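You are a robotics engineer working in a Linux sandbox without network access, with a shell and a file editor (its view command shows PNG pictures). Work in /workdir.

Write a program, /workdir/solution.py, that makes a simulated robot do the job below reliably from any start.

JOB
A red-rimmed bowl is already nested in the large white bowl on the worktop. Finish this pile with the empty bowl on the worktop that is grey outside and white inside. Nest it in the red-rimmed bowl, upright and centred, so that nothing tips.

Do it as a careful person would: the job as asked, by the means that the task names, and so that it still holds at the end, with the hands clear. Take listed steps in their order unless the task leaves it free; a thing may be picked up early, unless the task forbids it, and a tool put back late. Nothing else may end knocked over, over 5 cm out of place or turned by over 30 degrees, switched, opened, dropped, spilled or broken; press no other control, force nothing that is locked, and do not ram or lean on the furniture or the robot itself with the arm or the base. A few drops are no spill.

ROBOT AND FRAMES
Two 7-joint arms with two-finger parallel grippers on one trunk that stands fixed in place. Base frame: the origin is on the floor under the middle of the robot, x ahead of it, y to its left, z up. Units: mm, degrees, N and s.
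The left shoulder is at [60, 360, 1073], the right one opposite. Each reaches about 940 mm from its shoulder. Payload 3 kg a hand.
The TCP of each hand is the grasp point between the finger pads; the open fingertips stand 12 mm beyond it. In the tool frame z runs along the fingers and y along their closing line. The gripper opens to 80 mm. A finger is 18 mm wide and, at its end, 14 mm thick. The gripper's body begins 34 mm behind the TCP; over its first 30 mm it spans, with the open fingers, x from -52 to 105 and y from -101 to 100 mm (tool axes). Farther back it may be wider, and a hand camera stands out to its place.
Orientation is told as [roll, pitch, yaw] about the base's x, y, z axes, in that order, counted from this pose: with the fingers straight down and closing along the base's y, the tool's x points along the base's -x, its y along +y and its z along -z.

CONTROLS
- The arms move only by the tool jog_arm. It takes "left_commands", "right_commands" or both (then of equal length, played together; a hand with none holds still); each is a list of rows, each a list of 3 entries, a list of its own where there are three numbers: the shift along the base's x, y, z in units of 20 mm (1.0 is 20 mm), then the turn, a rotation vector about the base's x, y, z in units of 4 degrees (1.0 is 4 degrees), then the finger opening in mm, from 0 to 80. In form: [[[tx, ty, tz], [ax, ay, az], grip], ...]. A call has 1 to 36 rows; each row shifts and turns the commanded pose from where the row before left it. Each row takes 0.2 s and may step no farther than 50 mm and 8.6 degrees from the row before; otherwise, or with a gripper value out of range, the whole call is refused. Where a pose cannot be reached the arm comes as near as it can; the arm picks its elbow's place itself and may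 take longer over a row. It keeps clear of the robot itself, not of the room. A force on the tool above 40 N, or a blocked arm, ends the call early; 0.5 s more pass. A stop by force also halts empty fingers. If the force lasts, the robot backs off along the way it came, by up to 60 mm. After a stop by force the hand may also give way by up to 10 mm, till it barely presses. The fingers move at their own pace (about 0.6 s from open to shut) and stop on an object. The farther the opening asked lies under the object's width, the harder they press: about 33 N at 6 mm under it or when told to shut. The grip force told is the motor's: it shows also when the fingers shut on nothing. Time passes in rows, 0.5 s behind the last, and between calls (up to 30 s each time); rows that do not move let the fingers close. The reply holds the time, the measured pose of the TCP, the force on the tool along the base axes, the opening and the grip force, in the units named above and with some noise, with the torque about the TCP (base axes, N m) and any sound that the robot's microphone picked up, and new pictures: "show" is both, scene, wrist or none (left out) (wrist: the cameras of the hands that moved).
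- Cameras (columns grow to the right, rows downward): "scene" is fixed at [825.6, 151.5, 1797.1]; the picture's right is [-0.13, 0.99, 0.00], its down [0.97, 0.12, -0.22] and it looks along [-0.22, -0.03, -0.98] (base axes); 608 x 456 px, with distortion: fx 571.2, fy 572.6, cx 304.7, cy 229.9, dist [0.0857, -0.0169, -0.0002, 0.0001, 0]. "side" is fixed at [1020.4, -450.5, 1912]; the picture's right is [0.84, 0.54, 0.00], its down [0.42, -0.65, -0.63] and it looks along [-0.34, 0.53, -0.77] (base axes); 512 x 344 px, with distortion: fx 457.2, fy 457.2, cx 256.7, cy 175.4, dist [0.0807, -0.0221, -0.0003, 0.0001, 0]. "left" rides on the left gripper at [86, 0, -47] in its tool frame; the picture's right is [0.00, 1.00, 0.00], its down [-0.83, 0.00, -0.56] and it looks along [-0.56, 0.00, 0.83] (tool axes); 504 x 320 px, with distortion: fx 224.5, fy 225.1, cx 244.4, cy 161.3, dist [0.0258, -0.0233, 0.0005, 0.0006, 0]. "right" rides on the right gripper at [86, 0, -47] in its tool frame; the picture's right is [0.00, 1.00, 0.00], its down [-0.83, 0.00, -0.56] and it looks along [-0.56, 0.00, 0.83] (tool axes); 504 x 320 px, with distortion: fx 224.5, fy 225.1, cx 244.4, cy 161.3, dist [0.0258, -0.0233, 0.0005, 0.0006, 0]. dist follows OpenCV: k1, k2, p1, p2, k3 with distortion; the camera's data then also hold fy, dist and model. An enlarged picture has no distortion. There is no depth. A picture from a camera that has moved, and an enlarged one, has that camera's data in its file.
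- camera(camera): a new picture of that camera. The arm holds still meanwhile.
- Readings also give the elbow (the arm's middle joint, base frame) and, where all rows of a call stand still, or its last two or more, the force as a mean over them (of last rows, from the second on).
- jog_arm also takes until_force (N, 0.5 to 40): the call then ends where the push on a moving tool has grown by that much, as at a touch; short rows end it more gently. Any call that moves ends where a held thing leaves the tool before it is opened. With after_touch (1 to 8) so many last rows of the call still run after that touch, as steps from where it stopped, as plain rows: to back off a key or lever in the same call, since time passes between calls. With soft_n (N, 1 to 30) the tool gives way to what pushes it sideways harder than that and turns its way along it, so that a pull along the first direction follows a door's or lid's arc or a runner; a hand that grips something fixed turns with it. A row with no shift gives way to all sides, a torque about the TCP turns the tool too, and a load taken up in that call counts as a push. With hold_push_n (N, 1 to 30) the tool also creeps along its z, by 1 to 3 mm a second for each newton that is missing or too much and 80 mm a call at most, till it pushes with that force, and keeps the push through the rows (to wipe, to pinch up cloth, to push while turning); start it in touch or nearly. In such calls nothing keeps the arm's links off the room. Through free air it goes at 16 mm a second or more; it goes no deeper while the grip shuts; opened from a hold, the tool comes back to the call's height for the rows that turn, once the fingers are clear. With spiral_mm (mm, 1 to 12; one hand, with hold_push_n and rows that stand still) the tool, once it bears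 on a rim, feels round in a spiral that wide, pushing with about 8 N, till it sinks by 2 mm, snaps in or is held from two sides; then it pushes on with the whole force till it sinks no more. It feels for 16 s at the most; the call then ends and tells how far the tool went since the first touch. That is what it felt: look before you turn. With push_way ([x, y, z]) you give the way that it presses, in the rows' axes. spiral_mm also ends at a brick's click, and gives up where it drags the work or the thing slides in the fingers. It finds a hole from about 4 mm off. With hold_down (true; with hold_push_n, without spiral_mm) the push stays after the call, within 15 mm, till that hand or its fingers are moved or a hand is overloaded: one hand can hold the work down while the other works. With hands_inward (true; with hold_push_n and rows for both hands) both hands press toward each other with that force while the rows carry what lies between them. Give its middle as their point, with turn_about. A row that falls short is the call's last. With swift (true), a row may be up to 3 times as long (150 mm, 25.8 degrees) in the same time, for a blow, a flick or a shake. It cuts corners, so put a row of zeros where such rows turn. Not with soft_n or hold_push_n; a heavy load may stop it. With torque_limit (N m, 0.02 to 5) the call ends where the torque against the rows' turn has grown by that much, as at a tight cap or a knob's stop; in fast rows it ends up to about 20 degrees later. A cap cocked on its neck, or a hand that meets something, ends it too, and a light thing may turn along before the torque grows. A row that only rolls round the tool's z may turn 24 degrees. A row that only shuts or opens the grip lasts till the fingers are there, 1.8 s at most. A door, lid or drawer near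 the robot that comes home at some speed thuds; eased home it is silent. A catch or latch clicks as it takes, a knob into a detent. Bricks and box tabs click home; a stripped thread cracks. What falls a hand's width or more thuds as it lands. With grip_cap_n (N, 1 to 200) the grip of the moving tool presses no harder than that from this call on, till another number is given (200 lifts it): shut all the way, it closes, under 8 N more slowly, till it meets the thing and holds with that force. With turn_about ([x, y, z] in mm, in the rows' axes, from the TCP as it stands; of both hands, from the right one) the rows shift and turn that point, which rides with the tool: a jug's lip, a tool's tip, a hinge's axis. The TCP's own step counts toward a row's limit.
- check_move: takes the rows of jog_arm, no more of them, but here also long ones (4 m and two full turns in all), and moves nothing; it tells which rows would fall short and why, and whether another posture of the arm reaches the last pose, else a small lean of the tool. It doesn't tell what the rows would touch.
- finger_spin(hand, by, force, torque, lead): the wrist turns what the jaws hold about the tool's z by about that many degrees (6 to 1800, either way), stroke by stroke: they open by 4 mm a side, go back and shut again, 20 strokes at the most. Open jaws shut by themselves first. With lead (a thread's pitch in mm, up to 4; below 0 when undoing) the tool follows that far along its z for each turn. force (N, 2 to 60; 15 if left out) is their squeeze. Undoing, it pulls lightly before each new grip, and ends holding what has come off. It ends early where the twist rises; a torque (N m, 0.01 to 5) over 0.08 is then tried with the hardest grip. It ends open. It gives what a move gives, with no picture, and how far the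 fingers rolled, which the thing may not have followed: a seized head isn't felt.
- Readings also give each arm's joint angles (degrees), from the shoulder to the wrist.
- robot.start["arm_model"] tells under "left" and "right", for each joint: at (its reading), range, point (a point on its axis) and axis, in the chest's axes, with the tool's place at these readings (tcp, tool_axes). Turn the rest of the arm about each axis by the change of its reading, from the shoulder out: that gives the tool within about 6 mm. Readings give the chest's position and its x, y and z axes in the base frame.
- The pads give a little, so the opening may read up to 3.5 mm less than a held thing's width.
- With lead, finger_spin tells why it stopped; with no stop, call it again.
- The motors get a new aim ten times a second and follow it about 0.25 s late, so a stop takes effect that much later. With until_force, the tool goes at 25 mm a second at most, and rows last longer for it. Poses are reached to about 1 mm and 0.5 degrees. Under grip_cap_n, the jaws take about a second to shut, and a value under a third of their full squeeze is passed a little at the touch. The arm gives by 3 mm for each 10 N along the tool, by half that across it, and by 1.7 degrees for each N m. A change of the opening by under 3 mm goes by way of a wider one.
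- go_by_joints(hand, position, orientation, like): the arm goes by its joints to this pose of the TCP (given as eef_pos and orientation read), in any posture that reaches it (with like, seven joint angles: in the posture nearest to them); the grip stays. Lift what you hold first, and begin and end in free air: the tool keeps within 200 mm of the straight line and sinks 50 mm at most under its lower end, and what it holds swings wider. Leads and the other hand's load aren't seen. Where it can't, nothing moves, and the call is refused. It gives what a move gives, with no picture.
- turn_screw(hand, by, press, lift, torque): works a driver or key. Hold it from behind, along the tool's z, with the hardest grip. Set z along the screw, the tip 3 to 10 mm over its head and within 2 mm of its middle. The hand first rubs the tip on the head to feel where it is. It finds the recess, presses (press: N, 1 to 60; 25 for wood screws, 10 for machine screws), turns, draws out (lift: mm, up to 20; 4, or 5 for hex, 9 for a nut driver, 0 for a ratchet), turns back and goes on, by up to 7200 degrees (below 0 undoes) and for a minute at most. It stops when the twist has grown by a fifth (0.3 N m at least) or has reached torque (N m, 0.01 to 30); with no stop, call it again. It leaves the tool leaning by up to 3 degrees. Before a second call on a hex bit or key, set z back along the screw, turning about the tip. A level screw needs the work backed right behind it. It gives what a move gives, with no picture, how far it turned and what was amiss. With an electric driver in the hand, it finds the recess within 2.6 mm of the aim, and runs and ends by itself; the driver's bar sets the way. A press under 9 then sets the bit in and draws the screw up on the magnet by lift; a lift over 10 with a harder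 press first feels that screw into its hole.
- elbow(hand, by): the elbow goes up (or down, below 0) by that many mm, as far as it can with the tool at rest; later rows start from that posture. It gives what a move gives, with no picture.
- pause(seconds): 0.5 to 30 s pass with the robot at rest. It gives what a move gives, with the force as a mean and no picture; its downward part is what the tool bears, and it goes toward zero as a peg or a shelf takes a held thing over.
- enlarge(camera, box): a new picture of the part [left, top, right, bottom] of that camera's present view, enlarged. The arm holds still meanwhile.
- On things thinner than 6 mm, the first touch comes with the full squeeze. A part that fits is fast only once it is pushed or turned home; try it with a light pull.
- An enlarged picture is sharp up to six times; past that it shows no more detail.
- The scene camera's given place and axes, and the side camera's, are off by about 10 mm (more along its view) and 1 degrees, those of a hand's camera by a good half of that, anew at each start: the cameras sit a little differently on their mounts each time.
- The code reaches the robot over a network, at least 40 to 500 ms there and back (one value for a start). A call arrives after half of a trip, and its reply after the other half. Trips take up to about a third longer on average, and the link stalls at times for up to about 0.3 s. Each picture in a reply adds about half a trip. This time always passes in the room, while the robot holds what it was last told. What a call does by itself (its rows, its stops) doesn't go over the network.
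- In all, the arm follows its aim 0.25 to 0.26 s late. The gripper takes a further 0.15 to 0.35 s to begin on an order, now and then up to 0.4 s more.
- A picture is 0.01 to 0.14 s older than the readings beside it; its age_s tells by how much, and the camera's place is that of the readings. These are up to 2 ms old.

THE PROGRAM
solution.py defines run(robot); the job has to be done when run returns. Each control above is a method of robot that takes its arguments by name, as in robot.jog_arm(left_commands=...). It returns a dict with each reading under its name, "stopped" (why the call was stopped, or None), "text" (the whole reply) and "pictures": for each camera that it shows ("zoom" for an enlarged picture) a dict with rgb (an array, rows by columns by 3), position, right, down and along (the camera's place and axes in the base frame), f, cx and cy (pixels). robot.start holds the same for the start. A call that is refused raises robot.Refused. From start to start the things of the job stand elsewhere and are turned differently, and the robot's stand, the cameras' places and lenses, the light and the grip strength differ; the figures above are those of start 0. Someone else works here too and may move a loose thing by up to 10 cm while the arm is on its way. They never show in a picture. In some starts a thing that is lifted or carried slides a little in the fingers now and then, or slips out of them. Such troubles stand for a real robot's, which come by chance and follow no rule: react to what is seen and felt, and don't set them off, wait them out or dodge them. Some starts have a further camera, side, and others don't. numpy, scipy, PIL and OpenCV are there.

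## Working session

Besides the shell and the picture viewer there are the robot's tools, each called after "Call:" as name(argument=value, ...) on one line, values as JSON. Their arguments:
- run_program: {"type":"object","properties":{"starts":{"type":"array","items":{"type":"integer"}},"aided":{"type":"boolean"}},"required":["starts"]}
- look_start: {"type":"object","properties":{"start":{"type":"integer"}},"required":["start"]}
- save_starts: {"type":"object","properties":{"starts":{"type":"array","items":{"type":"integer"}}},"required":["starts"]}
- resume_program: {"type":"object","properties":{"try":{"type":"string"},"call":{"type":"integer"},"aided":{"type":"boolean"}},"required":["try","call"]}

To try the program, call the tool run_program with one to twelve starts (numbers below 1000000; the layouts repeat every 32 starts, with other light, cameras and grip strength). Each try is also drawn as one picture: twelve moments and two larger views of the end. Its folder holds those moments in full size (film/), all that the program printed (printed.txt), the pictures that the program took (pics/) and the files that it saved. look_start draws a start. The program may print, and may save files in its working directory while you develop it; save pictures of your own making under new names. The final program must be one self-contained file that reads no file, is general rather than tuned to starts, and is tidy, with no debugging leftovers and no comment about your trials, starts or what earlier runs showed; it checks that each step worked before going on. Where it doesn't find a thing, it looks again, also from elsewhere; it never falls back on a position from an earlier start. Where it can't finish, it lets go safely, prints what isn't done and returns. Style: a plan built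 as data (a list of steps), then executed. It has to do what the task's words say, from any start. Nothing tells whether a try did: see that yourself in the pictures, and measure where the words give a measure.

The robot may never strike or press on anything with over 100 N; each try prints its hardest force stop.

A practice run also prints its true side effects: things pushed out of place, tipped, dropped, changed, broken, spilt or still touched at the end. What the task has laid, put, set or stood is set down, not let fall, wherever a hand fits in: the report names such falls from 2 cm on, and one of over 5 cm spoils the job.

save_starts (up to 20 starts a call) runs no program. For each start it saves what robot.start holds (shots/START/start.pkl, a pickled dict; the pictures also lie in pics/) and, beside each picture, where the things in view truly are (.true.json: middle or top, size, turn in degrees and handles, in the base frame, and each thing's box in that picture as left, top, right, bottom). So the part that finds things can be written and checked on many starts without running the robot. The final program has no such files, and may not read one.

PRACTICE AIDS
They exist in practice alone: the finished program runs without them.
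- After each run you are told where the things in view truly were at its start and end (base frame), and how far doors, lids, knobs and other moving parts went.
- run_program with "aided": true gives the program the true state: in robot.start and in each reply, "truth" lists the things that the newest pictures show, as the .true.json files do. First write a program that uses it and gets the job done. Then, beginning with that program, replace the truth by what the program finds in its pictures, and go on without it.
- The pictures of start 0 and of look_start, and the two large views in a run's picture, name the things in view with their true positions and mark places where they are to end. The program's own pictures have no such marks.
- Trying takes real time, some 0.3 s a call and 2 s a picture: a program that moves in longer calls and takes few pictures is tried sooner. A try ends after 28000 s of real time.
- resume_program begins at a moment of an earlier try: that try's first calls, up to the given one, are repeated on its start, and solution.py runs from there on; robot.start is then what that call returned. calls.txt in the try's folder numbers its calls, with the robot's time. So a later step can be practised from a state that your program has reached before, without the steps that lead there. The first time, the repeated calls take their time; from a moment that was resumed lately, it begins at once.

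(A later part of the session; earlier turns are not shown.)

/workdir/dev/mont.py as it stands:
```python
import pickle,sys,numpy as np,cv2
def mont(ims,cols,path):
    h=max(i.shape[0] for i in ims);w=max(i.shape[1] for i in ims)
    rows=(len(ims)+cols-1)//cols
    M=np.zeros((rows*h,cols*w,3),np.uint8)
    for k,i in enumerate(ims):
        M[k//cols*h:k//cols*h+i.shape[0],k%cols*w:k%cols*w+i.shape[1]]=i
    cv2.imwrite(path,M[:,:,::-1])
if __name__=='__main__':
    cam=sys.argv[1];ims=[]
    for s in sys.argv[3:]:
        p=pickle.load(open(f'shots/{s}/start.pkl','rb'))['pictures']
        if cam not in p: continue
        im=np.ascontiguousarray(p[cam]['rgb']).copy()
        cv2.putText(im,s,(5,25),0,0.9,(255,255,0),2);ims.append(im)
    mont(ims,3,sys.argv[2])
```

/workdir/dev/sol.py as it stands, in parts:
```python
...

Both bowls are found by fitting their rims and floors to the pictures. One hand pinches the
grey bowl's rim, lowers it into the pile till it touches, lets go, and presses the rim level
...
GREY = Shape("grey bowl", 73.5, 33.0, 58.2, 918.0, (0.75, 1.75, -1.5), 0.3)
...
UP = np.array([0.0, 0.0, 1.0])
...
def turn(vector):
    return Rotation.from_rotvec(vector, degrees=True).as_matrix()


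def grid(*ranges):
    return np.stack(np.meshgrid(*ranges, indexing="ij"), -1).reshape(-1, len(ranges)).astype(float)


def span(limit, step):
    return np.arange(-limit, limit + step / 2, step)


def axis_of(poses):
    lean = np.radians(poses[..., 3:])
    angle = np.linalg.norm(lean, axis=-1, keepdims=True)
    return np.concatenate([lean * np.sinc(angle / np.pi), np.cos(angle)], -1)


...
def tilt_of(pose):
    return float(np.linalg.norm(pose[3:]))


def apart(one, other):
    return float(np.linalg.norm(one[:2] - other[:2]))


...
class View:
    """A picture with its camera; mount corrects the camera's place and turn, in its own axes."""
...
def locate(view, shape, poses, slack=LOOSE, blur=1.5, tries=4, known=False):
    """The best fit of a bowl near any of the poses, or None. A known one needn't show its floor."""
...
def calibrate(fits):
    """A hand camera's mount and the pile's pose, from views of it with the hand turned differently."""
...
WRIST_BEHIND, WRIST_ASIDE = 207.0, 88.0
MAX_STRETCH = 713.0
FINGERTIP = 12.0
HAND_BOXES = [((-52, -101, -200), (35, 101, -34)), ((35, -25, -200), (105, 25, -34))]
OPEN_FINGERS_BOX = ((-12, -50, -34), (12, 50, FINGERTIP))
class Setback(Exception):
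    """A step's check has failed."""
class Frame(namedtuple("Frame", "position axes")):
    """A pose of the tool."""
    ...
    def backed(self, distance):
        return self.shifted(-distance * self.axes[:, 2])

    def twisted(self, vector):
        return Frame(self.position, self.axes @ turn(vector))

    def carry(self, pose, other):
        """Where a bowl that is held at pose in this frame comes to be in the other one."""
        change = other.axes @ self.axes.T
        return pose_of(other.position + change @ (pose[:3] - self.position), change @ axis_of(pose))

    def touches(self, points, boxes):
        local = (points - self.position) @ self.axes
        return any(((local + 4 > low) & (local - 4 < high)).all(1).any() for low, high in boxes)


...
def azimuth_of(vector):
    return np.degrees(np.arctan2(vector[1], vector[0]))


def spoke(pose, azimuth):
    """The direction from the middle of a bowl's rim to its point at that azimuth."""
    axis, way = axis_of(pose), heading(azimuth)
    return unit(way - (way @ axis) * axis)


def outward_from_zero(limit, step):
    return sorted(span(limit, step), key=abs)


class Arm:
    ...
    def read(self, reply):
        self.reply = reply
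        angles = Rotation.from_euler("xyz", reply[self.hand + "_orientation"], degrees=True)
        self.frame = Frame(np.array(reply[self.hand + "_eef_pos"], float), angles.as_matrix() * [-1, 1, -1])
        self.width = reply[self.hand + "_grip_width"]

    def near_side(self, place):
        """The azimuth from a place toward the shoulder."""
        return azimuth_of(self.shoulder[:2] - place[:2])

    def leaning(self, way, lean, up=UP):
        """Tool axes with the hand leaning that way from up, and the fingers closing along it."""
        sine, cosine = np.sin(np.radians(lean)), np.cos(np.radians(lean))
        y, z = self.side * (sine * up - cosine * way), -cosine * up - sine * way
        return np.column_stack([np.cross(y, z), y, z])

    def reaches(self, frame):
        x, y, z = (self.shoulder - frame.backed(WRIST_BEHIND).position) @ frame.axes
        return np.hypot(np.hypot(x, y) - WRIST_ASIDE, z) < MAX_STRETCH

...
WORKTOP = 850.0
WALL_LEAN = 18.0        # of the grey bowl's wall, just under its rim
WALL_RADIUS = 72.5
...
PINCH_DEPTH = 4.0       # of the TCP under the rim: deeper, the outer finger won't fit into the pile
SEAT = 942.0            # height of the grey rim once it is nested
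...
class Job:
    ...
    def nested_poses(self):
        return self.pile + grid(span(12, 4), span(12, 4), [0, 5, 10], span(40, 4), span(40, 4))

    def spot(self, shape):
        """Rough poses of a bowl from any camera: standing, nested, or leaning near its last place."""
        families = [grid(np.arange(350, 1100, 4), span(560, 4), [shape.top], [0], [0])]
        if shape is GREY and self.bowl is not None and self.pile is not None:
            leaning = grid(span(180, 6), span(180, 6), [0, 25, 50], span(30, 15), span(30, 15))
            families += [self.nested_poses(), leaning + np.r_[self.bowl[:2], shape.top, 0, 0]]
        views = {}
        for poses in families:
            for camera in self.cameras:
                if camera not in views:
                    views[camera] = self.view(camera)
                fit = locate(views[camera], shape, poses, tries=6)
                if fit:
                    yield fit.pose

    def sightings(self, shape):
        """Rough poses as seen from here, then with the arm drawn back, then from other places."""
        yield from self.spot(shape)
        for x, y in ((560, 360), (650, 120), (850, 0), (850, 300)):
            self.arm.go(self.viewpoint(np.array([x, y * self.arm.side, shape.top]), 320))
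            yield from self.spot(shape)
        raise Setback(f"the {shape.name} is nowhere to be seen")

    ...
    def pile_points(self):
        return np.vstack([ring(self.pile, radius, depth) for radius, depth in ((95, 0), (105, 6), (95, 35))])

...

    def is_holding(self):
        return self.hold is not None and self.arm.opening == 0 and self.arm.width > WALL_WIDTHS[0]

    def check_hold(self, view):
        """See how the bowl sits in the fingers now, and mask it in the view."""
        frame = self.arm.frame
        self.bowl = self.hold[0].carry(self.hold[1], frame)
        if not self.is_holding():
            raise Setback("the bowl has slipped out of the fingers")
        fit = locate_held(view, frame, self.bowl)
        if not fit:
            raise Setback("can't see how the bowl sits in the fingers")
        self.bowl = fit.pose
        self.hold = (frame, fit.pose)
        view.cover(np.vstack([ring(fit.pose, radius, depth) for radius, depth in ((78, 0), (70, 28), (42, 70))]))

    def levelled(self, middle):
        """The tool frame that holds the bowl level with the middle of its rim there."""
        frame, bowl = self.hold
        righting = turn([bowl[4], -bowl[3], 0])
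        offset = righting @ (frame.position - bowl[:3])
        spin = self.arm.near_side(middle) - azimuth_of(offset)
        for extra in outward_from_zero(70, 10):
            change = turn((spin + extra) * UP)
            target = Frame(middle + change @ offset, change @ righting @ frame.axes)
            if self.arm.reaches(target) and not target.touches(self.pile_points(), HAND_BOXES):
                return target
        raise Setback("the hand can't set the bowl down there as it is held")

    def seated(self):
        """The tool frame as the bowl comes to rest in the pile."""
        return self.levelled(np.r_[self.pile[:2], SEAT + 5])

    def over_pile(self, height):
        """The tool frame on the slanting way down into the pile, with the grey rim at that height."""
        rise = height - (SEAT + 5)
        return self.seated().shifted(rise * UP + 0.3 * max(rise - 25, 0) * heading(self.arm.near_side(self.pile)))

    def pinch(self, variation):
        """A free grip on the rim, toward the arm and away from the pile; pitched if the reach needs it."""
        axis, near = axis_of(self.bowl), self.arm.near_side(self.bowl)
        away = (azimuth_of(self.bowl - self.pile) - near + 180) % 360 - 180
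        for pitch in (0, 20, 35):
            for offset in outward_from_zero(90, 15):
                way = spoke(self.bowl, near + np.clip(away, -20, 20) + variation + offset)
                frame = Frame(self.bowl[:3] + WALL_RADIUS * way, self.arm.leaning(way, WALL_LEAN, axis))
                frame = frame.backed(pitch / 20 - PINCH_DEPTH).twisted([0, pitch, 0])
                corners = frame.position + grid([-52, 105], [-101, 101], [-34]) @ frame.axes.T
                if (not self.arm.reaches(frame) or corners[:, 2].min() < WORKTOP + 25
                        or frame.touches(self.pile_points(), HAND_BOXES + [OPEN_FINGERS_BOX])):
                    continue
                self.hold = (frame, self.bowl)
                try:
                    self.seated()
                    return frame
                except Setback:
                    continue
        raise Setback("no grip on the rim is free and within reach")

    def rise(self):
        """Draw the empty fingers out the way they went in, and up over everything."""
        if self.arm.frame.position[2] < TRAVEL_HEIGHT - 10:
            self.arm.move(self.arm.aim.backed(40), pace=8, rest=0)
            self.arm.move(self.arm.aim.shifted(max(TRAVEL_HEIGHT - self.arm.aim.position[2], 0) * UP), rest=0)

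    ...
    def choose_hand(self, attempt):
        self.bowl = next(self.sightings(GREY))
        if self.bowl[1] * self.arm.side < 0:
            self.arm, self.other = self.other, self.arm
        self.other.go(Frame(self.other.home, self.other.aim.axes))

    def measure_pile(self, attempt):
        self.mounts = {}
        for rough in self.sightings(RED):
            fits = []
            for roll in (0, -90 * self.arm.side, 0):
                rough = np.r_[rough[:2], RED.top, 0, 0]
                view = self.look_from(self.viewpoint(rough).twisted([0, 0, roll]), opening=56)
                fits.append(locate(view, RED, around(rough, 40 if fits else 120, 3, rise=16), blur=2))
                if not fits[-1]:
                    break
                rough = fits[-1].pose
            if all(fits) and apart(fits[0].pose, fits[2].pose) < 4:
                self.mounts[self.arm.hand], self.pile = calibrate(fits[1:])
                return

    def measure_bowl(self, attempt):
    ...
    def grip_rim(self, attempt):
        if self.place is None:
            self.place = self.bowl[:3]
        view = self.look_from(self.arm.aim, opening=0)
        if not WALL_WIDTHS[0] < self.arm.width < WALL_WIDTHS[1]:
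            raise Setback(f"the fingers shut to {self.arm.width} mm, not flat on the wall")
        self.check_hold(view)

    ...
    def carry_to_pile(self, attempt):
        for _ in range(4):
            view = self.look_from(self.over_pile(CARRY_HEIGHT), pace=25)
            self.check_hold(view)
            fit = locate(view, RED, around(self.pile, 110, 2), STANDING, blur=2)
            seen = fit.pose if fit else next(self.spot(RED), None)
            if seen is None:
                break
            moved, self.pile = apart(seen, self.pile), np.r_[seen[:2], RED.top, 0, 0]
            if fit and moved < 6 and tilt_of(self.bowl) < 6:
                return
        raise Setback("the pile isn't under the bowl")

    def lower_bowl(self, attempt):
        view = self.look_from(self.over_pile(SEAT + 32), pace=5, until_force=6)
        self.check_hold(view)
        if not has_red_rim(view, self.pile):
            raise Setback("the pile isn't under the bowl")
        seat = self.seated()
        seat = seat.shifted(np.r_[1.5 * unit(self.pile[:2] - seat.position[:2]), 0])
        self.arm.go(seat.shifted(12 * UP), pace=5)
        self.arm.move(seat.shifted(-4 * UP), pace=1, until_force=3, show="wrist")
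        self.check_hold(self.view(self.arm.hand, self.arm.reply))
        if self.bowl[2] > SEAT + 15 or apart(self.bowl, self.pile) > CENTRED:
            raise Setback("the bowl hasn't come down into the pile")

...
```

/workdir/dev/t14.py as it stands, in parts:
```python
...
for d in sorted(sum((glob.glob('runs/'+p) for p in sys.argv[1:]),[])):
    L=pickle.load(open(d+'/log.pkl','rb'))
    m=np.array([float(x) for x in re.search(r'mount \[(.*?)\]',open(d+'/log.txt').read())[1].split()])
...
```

Call:
run_program(starts=[0,72,73,74,75,76,77,78,79])

```text
start 0: the program ran to its end; ended at 75 s after 20 calls; force stops 0; side effects: none; picture: runs/009_start0/film.png
truly, at the start (base frame, mm): cereal bowl middle [724.0, 321.0, 884.0], turned 93.0 degrees; noodle bowl top [834.0, 57.0, 865.0], turned -45.0 degrees; dark red dishcloth middle [530.0, 414.0, 860.0], its own corners [[441.0, 416.0, 857.0], [528.0, 327.0, 857.0], [534.0, 329.0, 863.0], [444.0, 416.0, 863.0]], 52% lying open; domed steel lid middle [449.0, 594.0, 963.0], turned -45.0 degrees; dark steel tray middle [512.0, 556.0, 858.0], turned -45.0 degrees; chopper cord middle [495.0, 677.0, 955.0]; shallow steel pan middle [449.0, 594.0, 896.0], turned -45.0 degrees; chopper plug middle [906.0, 511.0, 928.0], turned -45.0 degrees
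truly, at the end (base frame, mm): cereal bowl middle [833.0, 59.0, 908.0], turned 94.0 degrees; noodle bowl top [833.0, 58.0, 865.0], turned -45.0 degrees; domed steel lid middle [449.0, 594.0, 963.0], turned -45.0 degrees; dark red dishcloth middle [530.0, 414.0, 860.0], its own corners [[441.0, 416.0, 857.0], [528.0, 327.0, 857.0], [534.0, 329.0, 863.0], [444.0, 416.0, 863.0]], 52% lying open; shallow steel pan middle [449.0, 594.0, 896.0], turned -45.0 degrees; chopper cord middle [495.0, 677.0, 955.0]; dark steel tray middle [512.0, 556.0, 858.0], turned -45.0 degrees
truly, parts that move: top right drawer unit drawer slides from 0 (shut) to 495 (open) mm: 0 at the start, 0 to 0 on the way, 0 at the end; second right drawer unit drawer slides from 0 (shut) to 495 (open) mm: 0 at the start, 0 to 0 on the way, 0 at the end
Nested: the grey bowl leans by 1.0 degrees and is 1.7 mm off the middle.

start 72: the program ran to its end; ended at 64 s after 20 calls; force stops 0; side effects: none; picture: runs/009_start72/film.png
truly, at the start (base frame, mm): cereal bowl middle [699.0, 81.0, 884.0], turned -132.0 degrees; noodle bowl top [905.0, -14.0, 865.0], turned -45.0 degrees; domed steel lid middle [520.0, 523.0, 963.0], turned -45.0 degrees; dark red dishcloth middle [600.0, 343.0, 860.0], its own corners [[512.0, 346.0, 857.0], [599.0, 257.0, 857.0], [605.0, 259.0, 863.0], [515.0, 346.0, 863.0]], 52% lying open; chopper cord middle [565.0, 606.0, 955.0]; shallow steel pan middle [520.0, 523.0, 896.0], turned -45.0 degrees; dark steel tray middle [582.0, 485.0, 858.0], turned -45.0 degrees; noodle bowl middle [905.0, -14.0, 899.0], turned -45.0 degrees; large white bowl middle [905.0, -14.0, 893.0], turned -45.0 degrees
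truly, at the end (base frame, mm): cereal bowl middle [902.0, -14.0, 910.0], turned -133.0 degrees; noodle bowl top [903.0, -14.0, 865.0], turned -45.0 degrees; domed steel lid middle [520.0, 523.0, 963.0], turned -45.0 degrees; chopper cord middle [565.0, 606.0, 955.0]; shallow steel pan middle [520.0, 523.0, 896.0], turned -45.0 degrees; dark red dishcloth middle [600.0, 343.0, 860.0], its own corners [[512.0, 346.0, 857.0], [599.0, 257.0, 857.0], [605.0, 259.0, 863.0], [515.0, 346.0, 863.0]], 52% lying open; dark steel tray middle [582.0, 485.0, 858.0], turned -45.0 degrees
truly, parts that move: top right drawer unit drawer slides from 0 (shut) to 495 (open) mm: 0 at the start, 0 to 0 on the way, 0 at the end; second right drawer unit drawer slides from 0 (shut) to 495 (open) mm: 0 at the start, 0 to 0 on the way, 0 at the end
Nested: the grey bowl leans by 1.1 degrees and is 1.9 mm off the middle.

start 73: the program ran to its end; ended at 62 s after 20 calls; force stops 0; side effects: none; picture: runs/009_start73/film.png
truly, at the start (base frame, mm): cereal bowl middle [736.0, 145.0, 884.0], turned 26.0 degrees; noodle bowl top [905.0, -14.0, 865.0], turned -45.0 degrees; domed steel lid middle [520.0, 523.0, 963.0], turned -45.0 degrees; dark red dishcloth middle [600.0, 343.0, 860.0], its own corners [[512.0, 346.0, 857.0], [599.0, 257.0, 857.0], [605.0, 259.0, 863.0], [515.0, 346.0, 863.0]], 52% lying open; shallow steel pan middle [520.0, 523.0, 896.0], turned -45.0 degrees; chopper cord middle [565.0, 606.0, 955.0]; dark steel tray middle [582.0, 485.0, 858.0], turned -45.0 degrees
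truly, at the end (base frame, mm): cereal bowl middle [901.0, -14.0, 909.0], turned 42.0 degrees; noodle bowl top [902.0, -12.0, 865.0], turned -43.0 degrees; domed steel lid middle [520.0, 523.0, 963.0], turned -45.0 degrees; chopper cord middle [565.0, 606.0, 955.0]; shallow steel pan middle [520.0, 523.0, 896.0], turned -45.0 degrees; dark red dishcloth middle [600.0, 343.0, 860.0], its own corners [[512.0, 346.0, 857.0], [599.0, 257.0, 857.0], [605.0, 259.0, 863.0], [515.0, 346.0, 863.0]], 52% lying open; cooker power key middle [310.0, 542.0, 910.0], slid to -0.0 (shut 0.0, open 2.0); dark steel tray middle [582.0, 485.0, 858.0], turned -45.0 degrees; cooker more key middle [287.0, 566.0, 910.0], slid to -0.0 (shut 0.0, open 2.0)
truly, parts that move: top right drawer unit drawer slides from 0 (shut) to 495 (open) mm: 0 at the start, 0 to 0 on the way, 0 at the end; second right drawer unit drawer slides from 0 (shut) to 495 (open) mm: 0 at the start, 0 to 0 on the way, 0 at the end; cooker power key slides from 0 (shut) to 2 (open) mm: -0 at the start, -0 to -0 on the way, -0 at the end; cooker more key slides from 0 (shut) to 2 (open) mm: -0 at the start, -0 to -0 on the way, -0 at the end
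Nested: the grey bowl leans by 2.3 degrees and is 1.2 mm off the middle.

start 74: the program ran to its end; ended at 62 s after 20 calls; force stops 0; side effects: none; picture: runs/009_start74/film.png
truly, at the start (base frame, mm): cereal bowl middle [621.0, 190.0, 884.0], turned -137.0 degrees; noodle bowl top [834.0, 57.0, 865.0], turned -45.0 degrees; dark red dishcloth middle [530.0, 414.0, 860.0], its own corners [[441.0, 416.0, 857.0], [528.0, 327.0, 857.0], [534.0, 329.0, 863.0], [444.0, 416.0, 863.0]], 52% lying open; domed steel lid middle [449.0, 594.0, 963.0], turned -45.0 degrees; dark steel tray middle [512.0, 556.0, 858.0], turned -45.0 degrees; shallow steel pan middle [449.0, 594.0, 896.0], turned -45.0 degrees; chopper plug middle [906.0, 511.0, 928.0], turned -45.0 degrees; noodle bowl middle [834.0, 57.0, 899.0], turned -45.0 degrees; chopper cord middle [495.0, 677.0, 955.0]; large white bowl middle [834.0, 57.0, 893.0], turned -45.0 degrees
truly, at the end (base frame, mm): cereal bowl middle [833.0, 60.0, 909.0], turned -126.0 degrees; noodle bowl top [830.0, 59.0, 865.0], turned -45.0 degrees; domed steel lid middle [449.0, 594.0, 963.0], turned -45.0 degrees; dark red dishcloth middle [530.0, 414.0, 860.0], its own corners [[441.0, 416.0, 857.0], [528.0, 327.0, 857.0], [534.0, 329.0, 863.0], [444.0, 416.0, 863.0]], 52% lying open; shallow steel pan middle [449.0, 594.0, 896.0], turned -45.0 degrees; chopper cord middle [495.0, 677.0, 955.0]; dark steel tray middle [512.0, 556.0, 858.0], turned -45.0 degrees
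truly, parts that move: top right drawer unit drawer slides from 0 (shut) to 495 (open) mm: 0 at the start, 0 to 0 on the way, 0 at the end; second right drawer unit drawer slides from 0 (shut) to 495 (open) mm: 0 at the start, 0 to 0 on the way, 0 at the end
Nested: the grey bowl leans by 2.2 degrees and is 1.1 mm off the middle.

start 75: the program ran to its end; ended at 60 s after 20 calls; force stops 0; side effects: none; picture: runs/009_start75/film.png
truly, at the start (base frame, mm): cereal bowl middle [689.0, 162.0, 884.0], turned -59.0 degrees; noodle bowl top [870.0, 21.0, 865.0], turned -45.0 degrees; dark red dishcloth middle [565.0, 378.0, 860.0], its own corners [[476.0, 381.0, 857.0], [564.0, 292.0, 857.0], [569.0, 294.0, 863.0], [480.0, 381.0, 863.0]], 52% lying open; domed steel lid middle [485.0, 559.0, 963.0], turned -45.0 degrees; shallow steel pan middle [485.0, 559.0, 896.0], turned -45.0 degrees; dark steel tray middle [547.0, 520.0, 858.0], turned -45.0 degrees; chopper cord middle [530.0, 641.0, 955.0]
truly, at the end (base frame, mm): cereal bowl middle [867.0, 25.0, 909.0], turned -46.0 degrees; noodle bowl top [866.0, 22.0, 865.0], turned -45.0 degrees; domed steel lid middle [485.0, 559.0, 963.0], turned -45.0 degrees; dark red dishcloth middle [565.0, 378.0, 860.0], its own corners [[476.0, 381.0, 857.0], [564.0, 292.0, 857.0], [569.0, 294.0, 863.0], [480.0, 381.0, 863.0]], 52% lying open; chopper cord middle [530.0, 641.0, 955.0]; shallow steel pan middle [485.0, 559.0, 896.0], turned -45.0 degrees; dark steel tray middle [547.0, 520.0, 858.0], turned -45.0 degrees
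truly, parts that move: top right drawer unit drawer slides from 0 (shut) to 495 (open) mm: 0 at the start, 0 to 0 on the way, 0 at the end; second right drawer unit drawer slides from 0 (shut) to 495 (open) mm: 0 at the start, 0 to 0 on the way, 0 at the end
Nested: the grey bowl leans by 2.1 degrees and is 1.5 mm off the middle.

start 76: the program ran to its end; ended at 69 s after 20 calls; force stops 0; side effects: none; picture: runs/009_start76/film.png
truly, at the start (base frame, mm): cereal bowl middle [612.0, 195.0, 884.0], turned 144.0 degrees; noodle bowl top [834.0, 57.0, 865.0], turned -45.0 degrees; dark red dishcloth middle [530.0, 414.0, 860.0], its own corners [[441.0, 416.0, 857.0], [528.0, 327.0, 857.0], [534.0, 329.0, 863.0], [444.0, 416.0, 863.0]], 52% lying open; domed steel lid middle [450.0, 594.0, 963.0], turned -45.0 degrees; shallow steel pan middle [450.0, 594.0, 896.0], turned -45.0 degrees; dark steel tray middle [512.0, 556.0, 858.0], turned -45.0 degrees
truly, at the end (base frame, mm): cereal bowl middle [830.0, 60.0, 909.0], turned 153.0 degrees; noodle bowl top [831.0, 58.0, 865.0], turned -46.0 degrees; domed steel lid middle [450.0, 594.0, 963.0], turned -45.0 degrees; dark red dishcloth middle [530.0, 414.0, 860.0], its own corners [[441.0, 416.0, 857.0], [528.0, 327.0, 857.0], [534.0, 329.0, 863.0], [444.0, 416.0, 863.0]], 52% lying open; shallow steel pan middle [450.0, 594.0, 896.0], turned -45.0 degrees; chopper cord middle [495.0, 677.0, 955.0]; dark steel tray middle [512.0, 556.0, 858.0], turned -45.0 degrees
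truly, parts that move: top right drawer unit drawer slides from 0 (shut) to 495 (open) mm: 0 at the start, 0 to 0 on the way, 0 at the end; second right drawer unit drawer slides from 0 (shut) to 495 (open) mm: 0 at the start, 0 to 0 on the way, 0 at the end
Nested: the grey bowl leans by 1.6 degrees and is 2.0 mm off the middle.

start 77: the program ran to its end; ended at 77 s after 26 calls; force stops 0; side effects: none; picture: runs/009_start77/film.png
truly, at the start (base frame, mm): cereal bowl middle [698.0, 232.0, 884.0], turned 15.0 degrees; noodle bowl top [870.0, 22.0, 865.0], turned -45.0 degrees; dark red dishcloth middle [565.0, 379.0, 860.0], its own corners [[476.0, 381.0, 857.0], [564.0, 292.0, 857.0], [569.0, 294.0, 863.0], [480.0, 381.0, 863.0]], 52% lying open; domed steel lid middle [485.0, 559.0, 963.0], turned -45.0 degrees; shallow steel pan middle [485.0, 559.0, 896.0], turned -45.0 degrees; dark steel tray middle [547.0, 521.0, 858.0], turned -45.0 degrees
truly, at the end (base frame, mm): cereal bowl middle [868.0, 23.0, 910.0], turned 24.0 degrees; noodle bowl top [868.0, 23.0, 865.0], turned -45.0 degrees; domed steel lid middle [485.0, 559.0, 963.0], turned -45.0 degrees; dark red dishcloth middle [565.0, 379.0, 860.0], its own corners [[476.0, 381.0, 857.0], [564.0, 292.0, 857.0], [569.0, 294.0, 863.0], [480.0, 381.0, 863.0]], 52% lying open; chopper cord middle [530.0, 642.0, 955.0]; shallow steel pan middle [485.0, 559.0, 896.0], turned -45.0 degrees; dark steel tray middle [547.0, 521.0, 858.0], turned -45.0 degrees; cooker power key middle [275.0, 578.0, 910.0], slid to -0.0 (shut 0.0, open 2.0)
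truly, parts that move: top right drawer unit drawer slides from 0 (shut) to 495 (open) mm: 0 at the start, 0 to 0 on the way, 0 at the end; second right drawer unit drawer slides from 0 (shut) to 495 (open) mm: 0 at the start, 0 to 0 on the way, 0 at the end; cooker power key slides from 0 (shut) to 2 (open) mm: -0 at the start, -0 to -0 on the way, -0 at the end
Nested: the grey bowl leans by 1.0 degrees and is 2.0 mm off the middle.

start 78: the program ran to its end; ended at 69 s after 20 calls; force stops 0; side effects: none; picture: runs/009_start78/film.png
truly, at the start (base frame, mm): cereal bowl middle [658.0, 218.0, 884.0], turned 106.0 degrees; noodle bowl top [870.0, 92.0, 865.0], turned -45.0 degrees; domed steel lid middle [485.0, 629.0, 963.0], turned -45.0 degrees; dark red dishcloth middle [565.0, 449.0, 860.0], its own corners [[476.0, 452.0, 857.0], [564.0, 362.0, 857.0], [569.0, 365.0, 863.0], [480.0, 452.0, 863.0]], 52% lying open
truly, at the end (base frame, mm): cereal bowl middle [866.0, 92.0, 908.0], turned 115.0 degrees; noodle bowl top [867.0, 93.0, 865.0], turned -45.0 degrees; domed steel lid middle [485.0, 629.0, 963.0], turned -45.0 degrees; dark red dishcloth middle [565.0, 449.0, 860.0], its own corners [[476.0, 452.0, 857.0], [564.0, 362.0, 857.0], [569.0, 365.0, 863.0], [480.0, 452.0, 863.0]], 52% lying open; shallow steel pan middle [485.0, 629.0, 896.0], turned -45.0 degrees
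truly, parts that move: top right drawer unit drawer slides from 0 (shut) to 495 (open) mm: 0 at the start, 0 to 0 on the way, 0 at the end; second right drawer unit drawer slides from 0 (shut) to 495 (open) mm: 0 at the start, 0 to 0 on the way, 0 at the end
Nested: the grey bowl leans by 1.6 degrees and is 1.1 mm off the middle.

start 79: the program ran to its end; ended at 86 s after 26 calls; force stops 0; side effects: none; picture: runs/009_start79/film.png
truly, at the start (base frame, mm): cereal bowl middle [656.0, 169.0, 884.0], turned -129.0 degrees; noodle bowl top [870.0, 22.0, 865.0], turned -45.0 degrees; domed steel lid middle [485.0, 559.0, 963.0], turned -45.0 degrees; dark red dishcloth middle [565.0, 379.0, 860.0], its own corners [[476.0, 381.0, 857.0], [564.0, 292.0, 857.0], [569.0, 294.0, 863.0], [480.0, 381.0, 863.0]], 52% lying open; shallow steel pan middle [485.0, 559.0, 896.0], turned -45.0 degrees; dark steel tray middle [547.0, 521.0, 858.0], turned -45.0 degrees; chopper cord middle [530.0, 642.0, 955.0]
truly, at the end (base frame, mm): cereal bowl middle [866.0, 23.0, 910.0], turned -118.0 degrees; noodle bowl top [866.0, 23.0, 865.0], turned -45.0 degrees; domed steel lid middle [485.0, 559.0, 963.0], turned -45.0 degrees; dark red dishcloth middle [565.0, 379.0, 860.0], its own corners [[476.0, 381.0, 857.0], [564.0, 292.0, 857.0], [569.0, 294.0, 863.0], [480.0, 381.0, 863.0]], 52% lying open; chopper cord middle [530.0, 642.0, 955.0]; shallow steel pan middle [485.0, 559.0, 896.0], turned -45.0 degrees; dark steel tray middle [547.0, 521.0, 858.0], turned -45.0 degrees
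truly, parts that move: top right drawer unit drawer slides from 0 (shut) to 495 (open) mm: 0 at the start, 0 to 0 on the way, 0 at the end; second right drawer unit drawer slides from 0 (shut) to 495 (open) mm: 0 at the start, 0 to 0 on the way, 0 at the end
Nested: the grey bowl leans by 0.8 degrees and is 1.4 mm off the middle.
```

```bash
cd /workdir && for r in runs/009_* runs/007_* runs/006_*; do echo -n "$r "; grep -A2 "inspect" $r/log.txt | grep "see grey" | awk '{$1="";$2="";$3="";print}' | tr '\n' ';'; echo; done; cat runs/009_start79/log.txt
```

```text
runs/009_start0    [832.2 60.1 943.2 -0.8 -0.5] 0.98 120/120 38/40;
runs/009_start72    [903.0 -13.0 945.3 1.1 -0.3] 1.00 120/120 40/40;
runs/009_start73    [900.3 -11.6 944.8 1.4 1.9] 0.96 120/120 36/40;
runs/009_start74    [832.5 59.6 943.9 -2.0 -0.9] 0.96 118/120 37/40;
runs/009_start75    [866.2 24.7 943.6 -0.4 -2.0] 0.97 120/120 37/40;
runs/009_start76    [830.0 60.5 943.5 0.1 -1.6] 0.96 112/120 40/40;
runs/009_start77    [865.7 24.6 946.5 6.4 -2.7] 0.97 114/120 29/29;   [867.8 24.7 945.3 -1.0 0.2] 1.00 120/120 40/40;
runs/009_start78    [866.0 94.6 942.8 -0.3 1.5] 1.00 120/120 40/40;
runs/009_start79    [864.7 24.0 948.3 11.9 -3.9] 0.99 119/120 26/26;   [865.7 24.8 944.7 -0.3 0.8] 0.99 120/120 39/40;
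runs/007_start44    [828.0 58.0 943.3 1.6 0.6] 0.98 0.97;
runs/007_start45    [865.2 21.7 948.2 12.1 -1.0] 1.00 0.97;   [866.8 22.1 944.9 -1.3 0.4] 1.00 0.93;
runs/007_start46    [866.9 93.9 947.1 10.5 -2.3] 1.00 1.00;   [868.2 94.5 942.5 -0.5 0.9] 1.00 1.00;
runs/007_start47    [864.9 22.6 947.9 9.6 -3.3] 1.00 0.94;   [866.3 22.1 945.0 -0.3 -0.2] 1.00 0.85;
runs/007_start64    [828.9 58.5 943.3 -0.5 -0.9] 1.00 1.00;
runs/007_start65    [867.6 23.8 945.5 0.2 -0.2] 0.96 1.00;
runs/007_start66    [864.0 24.2 948.0 8.4 -4.8] 1.00 1.00;   [865.6 23.4 945.4 -0.3 -0.2] 1.00 0.97;
runs/007_start67    [865.8 23.7 944.5 2.4 -0.3] 0.99 1.00;
runs/007_start68    [901.5 -11.3 943.8 0.8 -2.1] 0.97 1.00;
runs/007_start69    [863.1 94.0 947.3 10.5 -4.6] 1.00 1.00;   [863.9 93.9 944.5 0.0 0.0] 0.97 1.00;
runs/007_start70    [865.5 26.7 946.7 6.2 -7.5] 1.00 1.00;   [865.6 25.0 943.1 0.1 0.6] 1.00 0.93;
runs/007_start71    [864.5 91.4 947.0 9.7 -1.6] 0.97 1.00;   [865.5 92.3 942.8 -0.7 0.7] 1.00 1.00;
runs/006_start32    [828.0 59.4 947.1 8.7 -6.0] 0.98 0.96;   [829.0 59.0 943.3 -0.4 1.0] 1.00 0.93;
runs/006_start33    [864.8 23.6 948.4 11.6 -4.0] 1.00 0.89;   [866.5 23.7 945.3 -0.8 -0.4] 1.00 0.75;
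runs/006_start34    [867.9 25.2 945.4 -0.6 -0.5] 0.93 1.00;
runs/006_start35    [867.9 23.1 944.8 0.1 -1.1] 0.99 0.95;
runs/006_start36    [902.9 -12.8 943.4 -3.3 0.3] 0.99 0.75;
runs/006_start37    [866.2 91.3 945.9 8.4 0.3] 0.97 0.92;   [867.5 92.2 942.4 -0.9 0.6] 1.00 0.97;
runs/006_start38    [866.5 25.7 944.0 -3.6 -0.4] 1.00 0.90;   [865.0 25.3 944.1 -0.3 2.9] 1.00 0.90;
runs/006_start39    [867.2 93.4 943.3 -1.1 -0.3] 1.00 1.00;
runs/006_start40    [902.6 -14.9 943.8 2.3 1.8] 1.00 0.75;
runs/006_start41    [900.3 -13.3 944.3 2.1 -0.0] 1.00 0.82;
runs/006_start42    [830.7 59.6 943.8 -0.0 -0.3] 0.94 1.00;
runs/006_start43    [866.0 23.3 942.8 -2.1 -0.1] 1.00 0.72;
1 spot<sightings camera {'camera': 'scene'}
      see grey 52828 [667.8 175.9 907.6   0.5  -0.7] 0.97 114/120 40/40
2 choose_hand t4 [ 481.1 -358.7 1244.0] [0.0 0.0 0.0] F [-0.2 -0.2  0.4] w 80.1 
3 spot<sightings camera {'camera': 'scene'}
      see red- 52828 [883.1  27.6 945.6  -0.0  -0.4] 1.00 120/120 40/40
4 measure_pile t10 [ 800.0   89.1 1065.0] [  17.8    0.2 -111.9] F [0.3 0.1 0.0] w 56.1 
      see red- 59049 [872.3  24.7 947.1   0.4  -0.2] 0.94 108/120 40/40
5 measure_pile t15 [ 789.8   86.3 1065.2] [ -0.2 -18.0 -22.5] F [ 0.3 -0.1  0.1] w 56.1 
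      see red- 7056 [867.2  25.9 945.4   0.1  -0.2] 1.00 120/120 40/40
6 measure_pile t20 [ 784.6   87.7 1064.7] [  18.2    0.3 -112.6] F [ 0.3 -0.0  0.0] w 56.1 
      see red- 7056 [872.2  24.6 947.0   0.4  -0.2] 0.94 109/120 40/40
      mount [-2.8 -0.4  5.1 -0.1  0.1 -0.1] [870.4  22.3 942.0   0.0   0.0]
7 measure_bowl t23 [ 579.6  229.4 1041.2] [  18.1    0.3 -106.9] F [0.0 0.3 0.0] w 56.1 
      see grey 17161 [657.1 168.9 917.1  -0.3   0.4] 0.96 112/120 40/40
8 reach_round_rim t26 [582.2 219.4 969.9] [  18.3   -0.1 -124.4] F [-0.3 -0.0  0.1] w 56.1 
      see grey 441 [656.9 169.5 918.3   0.2   0.5] 0.97 119/120 31/33
9 reach_round_rim t30 [598.7 210.5 914.6] [  17.8   -0.1 -124.9] F [-0.0  0.3 -0.2] w 56.1 
      see grey 49 [656.9 169.8 917.9   0.1   0.3] 0.90 52/61 15/15
10 grip_rim t33 [598.7 210.3 914.4] [  17.9    0.0 -125.0] F [-0.1 -0.8  0.3] w 2.9 
      see grey 1 [658.6 174.3 919.6   0.5   1.5] 0.96 54/58 18/18
11 lift_bowl t36 [598.8 210.6 925.6] [  18.0   -0.1 -124.9] F [-0.3  0.0 -3.9] w 2.9 
12 lift_bowl t38 [ 597.2  206.1 1029.0] [  18.0    0.0 -124.9] F [ 0.2  0.0 -3.0] w 2.9 
      see grey 1 [ 657.9  168.7 1032.7    0.6    1.4] 0.95 55/60 18/18
13 carry_to_pile t42 [ 787.7   57.2 1029.5] [  17.5    1.4 -116.1] F [ 0.6 -0.2 -3.1] w 2.9 
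      see grey 1 [ 853.5   29.6 1032.6    0.1   -0.1] 0.98 58/60 18/18
      see red- 12321 [870.3  22.0 941.9   0.0   0.0] 1.00 41/41 26/26
14 lower_bowl t47 [803.9  49.8 969.7] [  17.5    1.4 -116.1] F [ 0.2  0.0 -3.4] w 2.9 
      see grey 1 [869.7  22.4 972.7   0.2  -0.1] 0.95 55/60 18/18
15 lower_bowl t50 [807.0  49.3 955.3] [  17.5    1.4 -116.1] F [-0.1  0.2 -3.0] w 2.9 
16 lower_bowl t54 [806.4  48.6 944.2] [  17.7    1.4 -116.1] F [ 0.6 -0.1 -3.7] w 2.9  the force on the tool cha
      see grey 1 [871.4  20.5 946.0  -0.6   1.0] 0.88 51/63 20/20
      see grey 3465 [872.1  21.1 947.4   0.0   0.0] 0.97 57/60 18/18
17 let_go t57 [806.7  48.7 945.0] [  17.6    1.4 -116.0] F [ 0.7 -0.2  0.9] w 8.2 
18 let_go t61 [796.5  52.5 978.0] [  17.7    1.4 -116.0] F [ 1.0 -0.1 -0.1] w 8.1 
19 inspect<level_bowl t63 [ 792.5   81.9 1051.8] [  18.0    0.0 -112.9] F [ 0.1  0.0 -0.3] w 8.1 
      see red- 12321 [866.5  23.2 942.0   0.1  -0.0] 0.60 97/120 12/40
      see grey 64827 [864.7  24.0 948.3  11.9  -3.9] 0.99 119/120 26/26
20 level_bowl t66 [ 785.2   51.2 1055.8] [  11.9    0.2 -113.4] F [ 0.2  0.5 -0.2] w 0.1 
21 level_bowl t68 [799.5  44.2 985.1] [  11.9    0.1 -113.4] F [-0.1  0.2 -0.0] w 0.1 
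22 level_bowl t74 [801.5  44.9 957.3] [  12.0    0.2 -113.4] F [0.7 0.3 3.0] w 0.1 
23 rise<level_bowl t76 [793.8  48.3 994.2] [  11.9    0.1 -113.4] F [-0.2 -0.2 -0.2] w 0.1 
24 rise<level_bowl t78 [ 794.0   47.2 1034.5] [  11.9    0.1 -113.4] F [-0.3  0.0 -0.7] w 0.1 
25 inspect<level_bowl t80 [ 788.5   84.5 1051.4] [  18.0   -0.1 -112.9] F [-0.2 -0.2 -0.1] w 0.1 
      see red- 12321 [866.4  23.6 942.1   0.1   0.0] 0.58 94/120 11/40
      see grey 64827 [865.7  24.8 944.7  -0.3   0.8] 0.99 120/120 39/40
26 withdraw t86 [ 480.3  359.8 1242.1] [  18.1    0.0 -113.0] F [-0.2  0.0  0.1] w 79.8 
```

```bash
cd /workdir && cp dev/part2.py dev/part2_v9.py && cat dev/part1.py dev/part2.py > dev/final_v9.py && python - <<'E'
p='dev/part2.py'; s=open(p).read()
def rep(a,b):
    global s
    assert s.count(a)==1,(s.count(a),a); s=s.replace(a,b)
rep('''MAX_STRETCH = 713.0
''','''MAX_STRETCH = 713.0  # from the shoulder to the wrist
EASY_REACH = 930.0   # from the shoulder to the middle of a bowl that is held level
''')
rep('''        """The tool frame that holds the bowl level with the middle of its rim there."""
''','''        """The tool frame that holds the bowl's rim there: level, or tipped as little as the reach needs."""
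''')
rep('''        for extra in outward_from_zero(70, 10):
            change = turn((spin + extra) * UP)
            target = Frame(middle + change @ offset, change @ righting @ frame.axes)
''','''        for tip, extra in grid(range(0, 13, 2), outward_from_zero(70, 10)):
            change = turn((spin + extra) * UP)
            target = Frame(middle + change @ offset, change @ righting @ frame.axes)
            target = target.twisted([-tip * self.arm.side, 0, 0])
''')
rep('''    def over_pile(self, height):''','''    def held_at(self, frame):
        """The pose of the held bowl with the tool in that frame."""
        return self.hold[0].carry(self.hold[1], frame)

    def over_pile(self, height):''')
rep('''self.bowl = self.hold[0].carry(self.hold[1], frame)''','''self.bowl = self.held_at(frame)''')
a=s.index('    def pinch(self'); b=s.index('    def rise(self')
s=s[:a]+'''    def pinch(self, variation):
        """A free grip on the rim, toward the arm and away from the pile."""
        axis, near = axis_of(self.bowl), self.arm.near_side(self.bowl)
        away = (azimuth_of(self.bowl - self.pile) - near + 180) % 360 - 180
        for offset in outward_from_zero(180, 15):
            way = spoke(self.bowl, near + np.clip(away, -20, 20) + variation + offset)
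            frame = Frame(self.bowl[:3] + WALL_RADIUS * way, self.arm.leaning(way, WALL_LEAN, axis))
            frame = frame.backed(-PINCH_DEPTH)
            corners = frame.position + grid([-52, 105], [-101, 101], [-34]) @ frame.axes.T
            if (self.arm.reaches(frame) and corners[:, 2].min() > WORKTOP + 25
                    and not frame.touches(self.pile_points(), HAND_BOXES + [OPEN_FINGERS_BOX])):
                return frame
        raise Setback("no grip on the rim is free and within reach")

'''+s[b:]
rep('''            self.place = self.bowl[:3]
        view =''','''            self.place = self.bowl[:3]
        self.hold = (self.arm.aim, self.bowl)
        view =''')
rep('''        self.bowl = next(self.sightings(GREY))
        if self.bowl[1] * self.arm.side < 0:
            self.arm, self.other = self.other, self.arm
''','''        self.bowl = next(self.sightings(GREY))
        if self.strain(self.other) < self.strain(self.arm):
            self.arm, self.other = self.other, self.arm
''')
rep('''calibrate(fits[1:])
                return
''','''calibrate(fits[1:])
                return "choose the hand" if self.strain(self.other) < self.strain(self.arm) - 15 else None
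''')
rep('''    def is_holding(self):''','''    def strain(self, arm):
        """How far an arm has to stretch, for as much of the job as has been seen."""
        if self.pile is None:
            return apart(arm.shoulder, self.bowl)
        return max(apart(arm.shoulder, self.bowl), apart(arm.shoulder, self.pile), EASY_REACH)

    def is_holding(self):''')
rep('''            if fit and moved < 6 and tilt_of(self.bowl) < 6:''','''            if fit and moved < 6 and tilt_of(self.bowl - self.held_at(self.seated())) < 6:''')
rep('''        if self.bowl[2] > SEAT + 15 or apart''','''        if self.bowl[2] > self.held_at(self.seated())[2] + 10 or apart''')
rep('''            leaning = grid(span(180, 6), span(180, 6), [0, 25, 50], span(30, 15), span(30, 15))
            families += [self.nested_poses(), leaning + np.r_[self.bowl[:2], shape.top, 0, 0]]
''','''            leaning = grid(span(180, 6), span(180, 6), [0, 25, 50], span(30, 15), span(30, 15))
            lying = grid(span(180, 6), span(180, 6), [10], span(75, 15), span(75, 15))
            lying = lying[np.abs(np.linalg.norm(lying[:, 3:], axis=1) - 60) < 18]
            last = np.r_[self.bowl[:2], shape.top, 0, 0]
            families += [self.nested_poses(), last + leaning, last + lying]
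''')
open(p,'w').write(s)
E
cat dev/part1.py dev/part2.py > dev/sol.py; grep -l "drop', '120" runs/008_*/printed.txt; for r in runs/008_*; do echo $r; head -3 $r/printed.txt; done
```

```text
runs/008_start1/printed.txt
runs/008_start0
FAULT ['drop', '170']
Setback at 'carry it to the pile': stopped in row 9 (left hand): the held thing left the tool; the commanded pose is now the measured one
Setback at 'carry it to the pile': the hand can't set the bowl down there as it is held
runs/008_start1
FAULT ['drop', '120']
Setback at 'carry it to the pile': the bowl has slipped out of the fingers
Setback at 'measure the bowl': the grey bowl is nowhere to be seen
runs/008_start10
FAULT ['pile', 'lower_bowl', '30', '40']
Setback at 'lower it into the pile': the pile isn't under the bowl
Nested: the grey bowl leans by 1.1 degrees and is 1.2 mm off the middle.
runs/008_start2
FAULT ['drop', '70']
Setback at 'carry it to the pile': the bowl has slipped out of the fingers
Nested: the grey bowl leans by 0.2 degrees and is 1.0 mm off the middle.
runs/008_start3
FAULT ['drop', '20']
Setback at 'carry it to the pile': the bowl has slipped out of the fingers
Nested: the grey bowl leans by 1.8 degrees and is 2.2 mm off the middle.
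runs/008_start4
FAULT ['reach', '660']
Setback at 'reach round the rim': no grip on the rim is free and within reach
Setback at 'reach round the rim': no grip on the rim is free and within reach
runs/008_start5
FAULT ['bowl', 'reach_round_rim', '60', '70']
Setback at 'reach round the rim': the bowl is no longer where it was
Nested: the grey bowl leans by 0.6 degrees and is 1.0 mm off the middle.
runs/008_start6
FAULT ['pile', 'carry_to_pile', '-50', '80']
Nested: the grey bowl leans by 0.4 degrees and is 0.7 mm off the middle.
runs/008_start8
FAULT ['right']
Nested: the grey bowl leans by 0.6 degrees and is 1.8 mm off the middle.
runs/008_start9
FAULT ['blind']
Nested: the grey bowl leans by 0.3 degrees and is 1.0 mm off the middle.
```

```bash
cd /workdir && cat > dev/t16.py <<'E'
import sys,pickle,time
sys.path.insert(0,'dev')
from sol import *
np.set_printoptions(precision=1,suppress=True,linewidth=200)
L=pickle.load(open(sys.argv[1]+'/log.pkl','rb'))
lying = grid(span(180, 6), span(180, 6), [10], span(75, 15), span(75, 15))
lying = lying[np.abs(np.linalg.norm(lying[:, 3:], axis=1) - 60) < 18]
print(len(lying))
for i,(who,r,T) in enumerate(L):
    if i<15 or i>24: continue
    for c,p in r['pictures'].items():
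        b=T['cereal bowl']; t=time.time()
        f=locate(View(p),GREY,lying+np.r_[780,90,918,0,0],tries=6)
        print(i,who,c,b.get('centre'),b.get('tilt'),f and (f.pose,f.merit),round(time.time()-t,1))
E
python dev/t16.py runs/008_start1; sed -n 20,50p runs/008_start1/log.txt | cut -c1-220
```

```text
253028
15 carry_to_pile<act left [839.0, 165.0, 916.0] 69 None 2.1
16 spot<sightings scene [839.0, 165.0, 916.0] 69 None 2.2
17 measure_pile left [839.0, 165.0, 916.0] 69 None 2.2
18 measure_pile left [839.0, 165.0, 916.0] 69 None 2.1
19 measure_pile left [839.0, 165.0, 916.0] 69 None 2.2
20 measure_bowl left [839.0, 165.0, 916.0] 69 None 2.2
21 spot<sightings scene [839.0, 165.0, 916.0] 69 None 2.1
22 spot<sightings left [839.0, 165.0, 916.0] 69 None 2.1
23 spot<sightings right [839.0, 165.0, 916.0] 69 None 2.2
24 spot<sightings side [839.0, 165.0, 916.0] 69 None 2.1
      see grey 1 [805.1 318.8 919.5   0.3   1.4] 0.91 0.90
11 lift_bowl t35 [738.8 345.0 926.9] [  18.0    0.1 -113.7] F [-0.1 -0.2 -2.4] w 3.2  | [805.0, 319.0, 898.0] 1 [870.0, 21.0, 865.0] 0
12 lift_bowl t38 [ 737.1  341.1 1030.6] [  18.1    0.0 -113.7] F [ 0.2 -0.1 -3.1] w 3.2  | [803.0, 315.0, 1002.0] 1 [870.0, 21.0, 865.0] 0
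      see grey 1 [ 802.9  315.1 1036.4    0.4    1.4] 1.00 0.90
13 pre<act t41 [ 775.6  158.2 1029.4] [  17.9    1.4 -108.0] F [-0.1 -0.1 -3.0] w 3.2  | [844.0, 139.0, 1000.0] 0 [870.0, 21.0, 865.0] 0
14 pre<act t44 [ 775.5  158.3 1029.5] [  17.9    1.4 -108.0] F [ 0.0 -0.1 -0.6] w 9.0  | [839.0, 165.0, 916.0] 69 [870.0, 20.0, 865.0] 0
15 pre<act t46 [ 775.5  158.3 1029.5] [  17.9    1.4 -108.0] F [-0.0 -0.0 -0.2] w 0.0  | [839.0, 165.0, 916.0] 69 [870.0, 20.0, 865.0] 0
16 carry_to_pile<act t48 [ 789.6   55.9 1030.1] [  17.9    1.2 -114.7] F [ 0.1 -0.2 -0.1] w 0.0  | [839.0, 165.0, 916.0] 69 [870.0, 20.0, 865.0] 0
17 spot<sightings camera {'camera': 'scene'}
      see red- 52828 [877.8  16.0 946.0   0.1   0.8] 0.84 1.00
18 measure_pile t52 [ 798.6   77.9 1066.9] [  17.8   -0.2 -112.9] F [ 0.2 -0.1 -0.1] w 56.3  | [839.0, 165.0, 916.0] 69 [870.0, 20.0, 865.0] 0
      see red- 59049 [868.3  21.7 947.4   0.5  -0.3] 0.78 1.00
19 measure_pile t56 [ 787.7   84.6 1067.0] [  0.1 -18.0 -22.8] F [-0.1 -0.2  0.1] w 56.3  | [839.0, 165.0, 916.0] 69 [870.0, 20.0, 865.0] 0
      see red- 7056 [866.1  18.6 947.3   0.6  -0.2] 0.91 1.00
20 measure_pile t61 [ 786.1   81.8 1067.0] [  18.0    0.1 -113.1] F [ 0.0 -0.3  0.3] w 56.3  | [839.0, 165.0, 916.0] 69 [870.0, 20.0, 865.0] 0
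      see red- 7056 [867.8  21.7 947.5   0.5  -0.2] 0.77 0.95
      mount [ 1.0 -3.3  5.7 -0.3  0.2 -0.0] [870.2  18.8 942.0   0.0   0.0]
21 measure_bowl t64 [ 774.3   91.4 1159.8] [  18.1    0.1 -112.6] F [ 0.3  0.1 -0.0] w 56.3  | [839.0, 165.0, 916.0] 69 [870.0, 20.0, 865.0] 0
      see grey 17161 None
      see grey 18259 None
22 spot<sightings camera {'camera': 'scene'}
      see grey 52828 None
23 spot<sightings camera {'camera': 'left'}
      see grey 52828 None
24 spot<sightings camera {'camera': 'right'}
      see grey 52828 None
25 spot<sightings camera {'camera': 'side'}
      see grey 52828 None
      see grey 64827 None
      see grey 64827 None
      see grey 64827 None
```

```bash
cd /workdir && cat dev/v.py; python dev/v.py runs/008_start1 2 21 22 25 18
```

```text
import sys,pickle,cv2,numpy as np
sys.path.insert(0,'/workdir/dev')
from mont import mont
# v.py run cols n1 n2 ...
L=pickle.load(open(sys.argv[1]+'/log.pkl','rb'))
ims=[]
for n in sys.argv[3:]:
    who,r,T=L[int(n)-1]
    for c,p in r['pictures'].items():
        im=p['rgb'].copy(); cv2.putText(im,f'{n} {who} {c}',(5,18),0,0.55,(255,255,0),1); ims.append(im)
mont(ims,int(sys.argv[2]),'/workdir/dev/a.png')
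```

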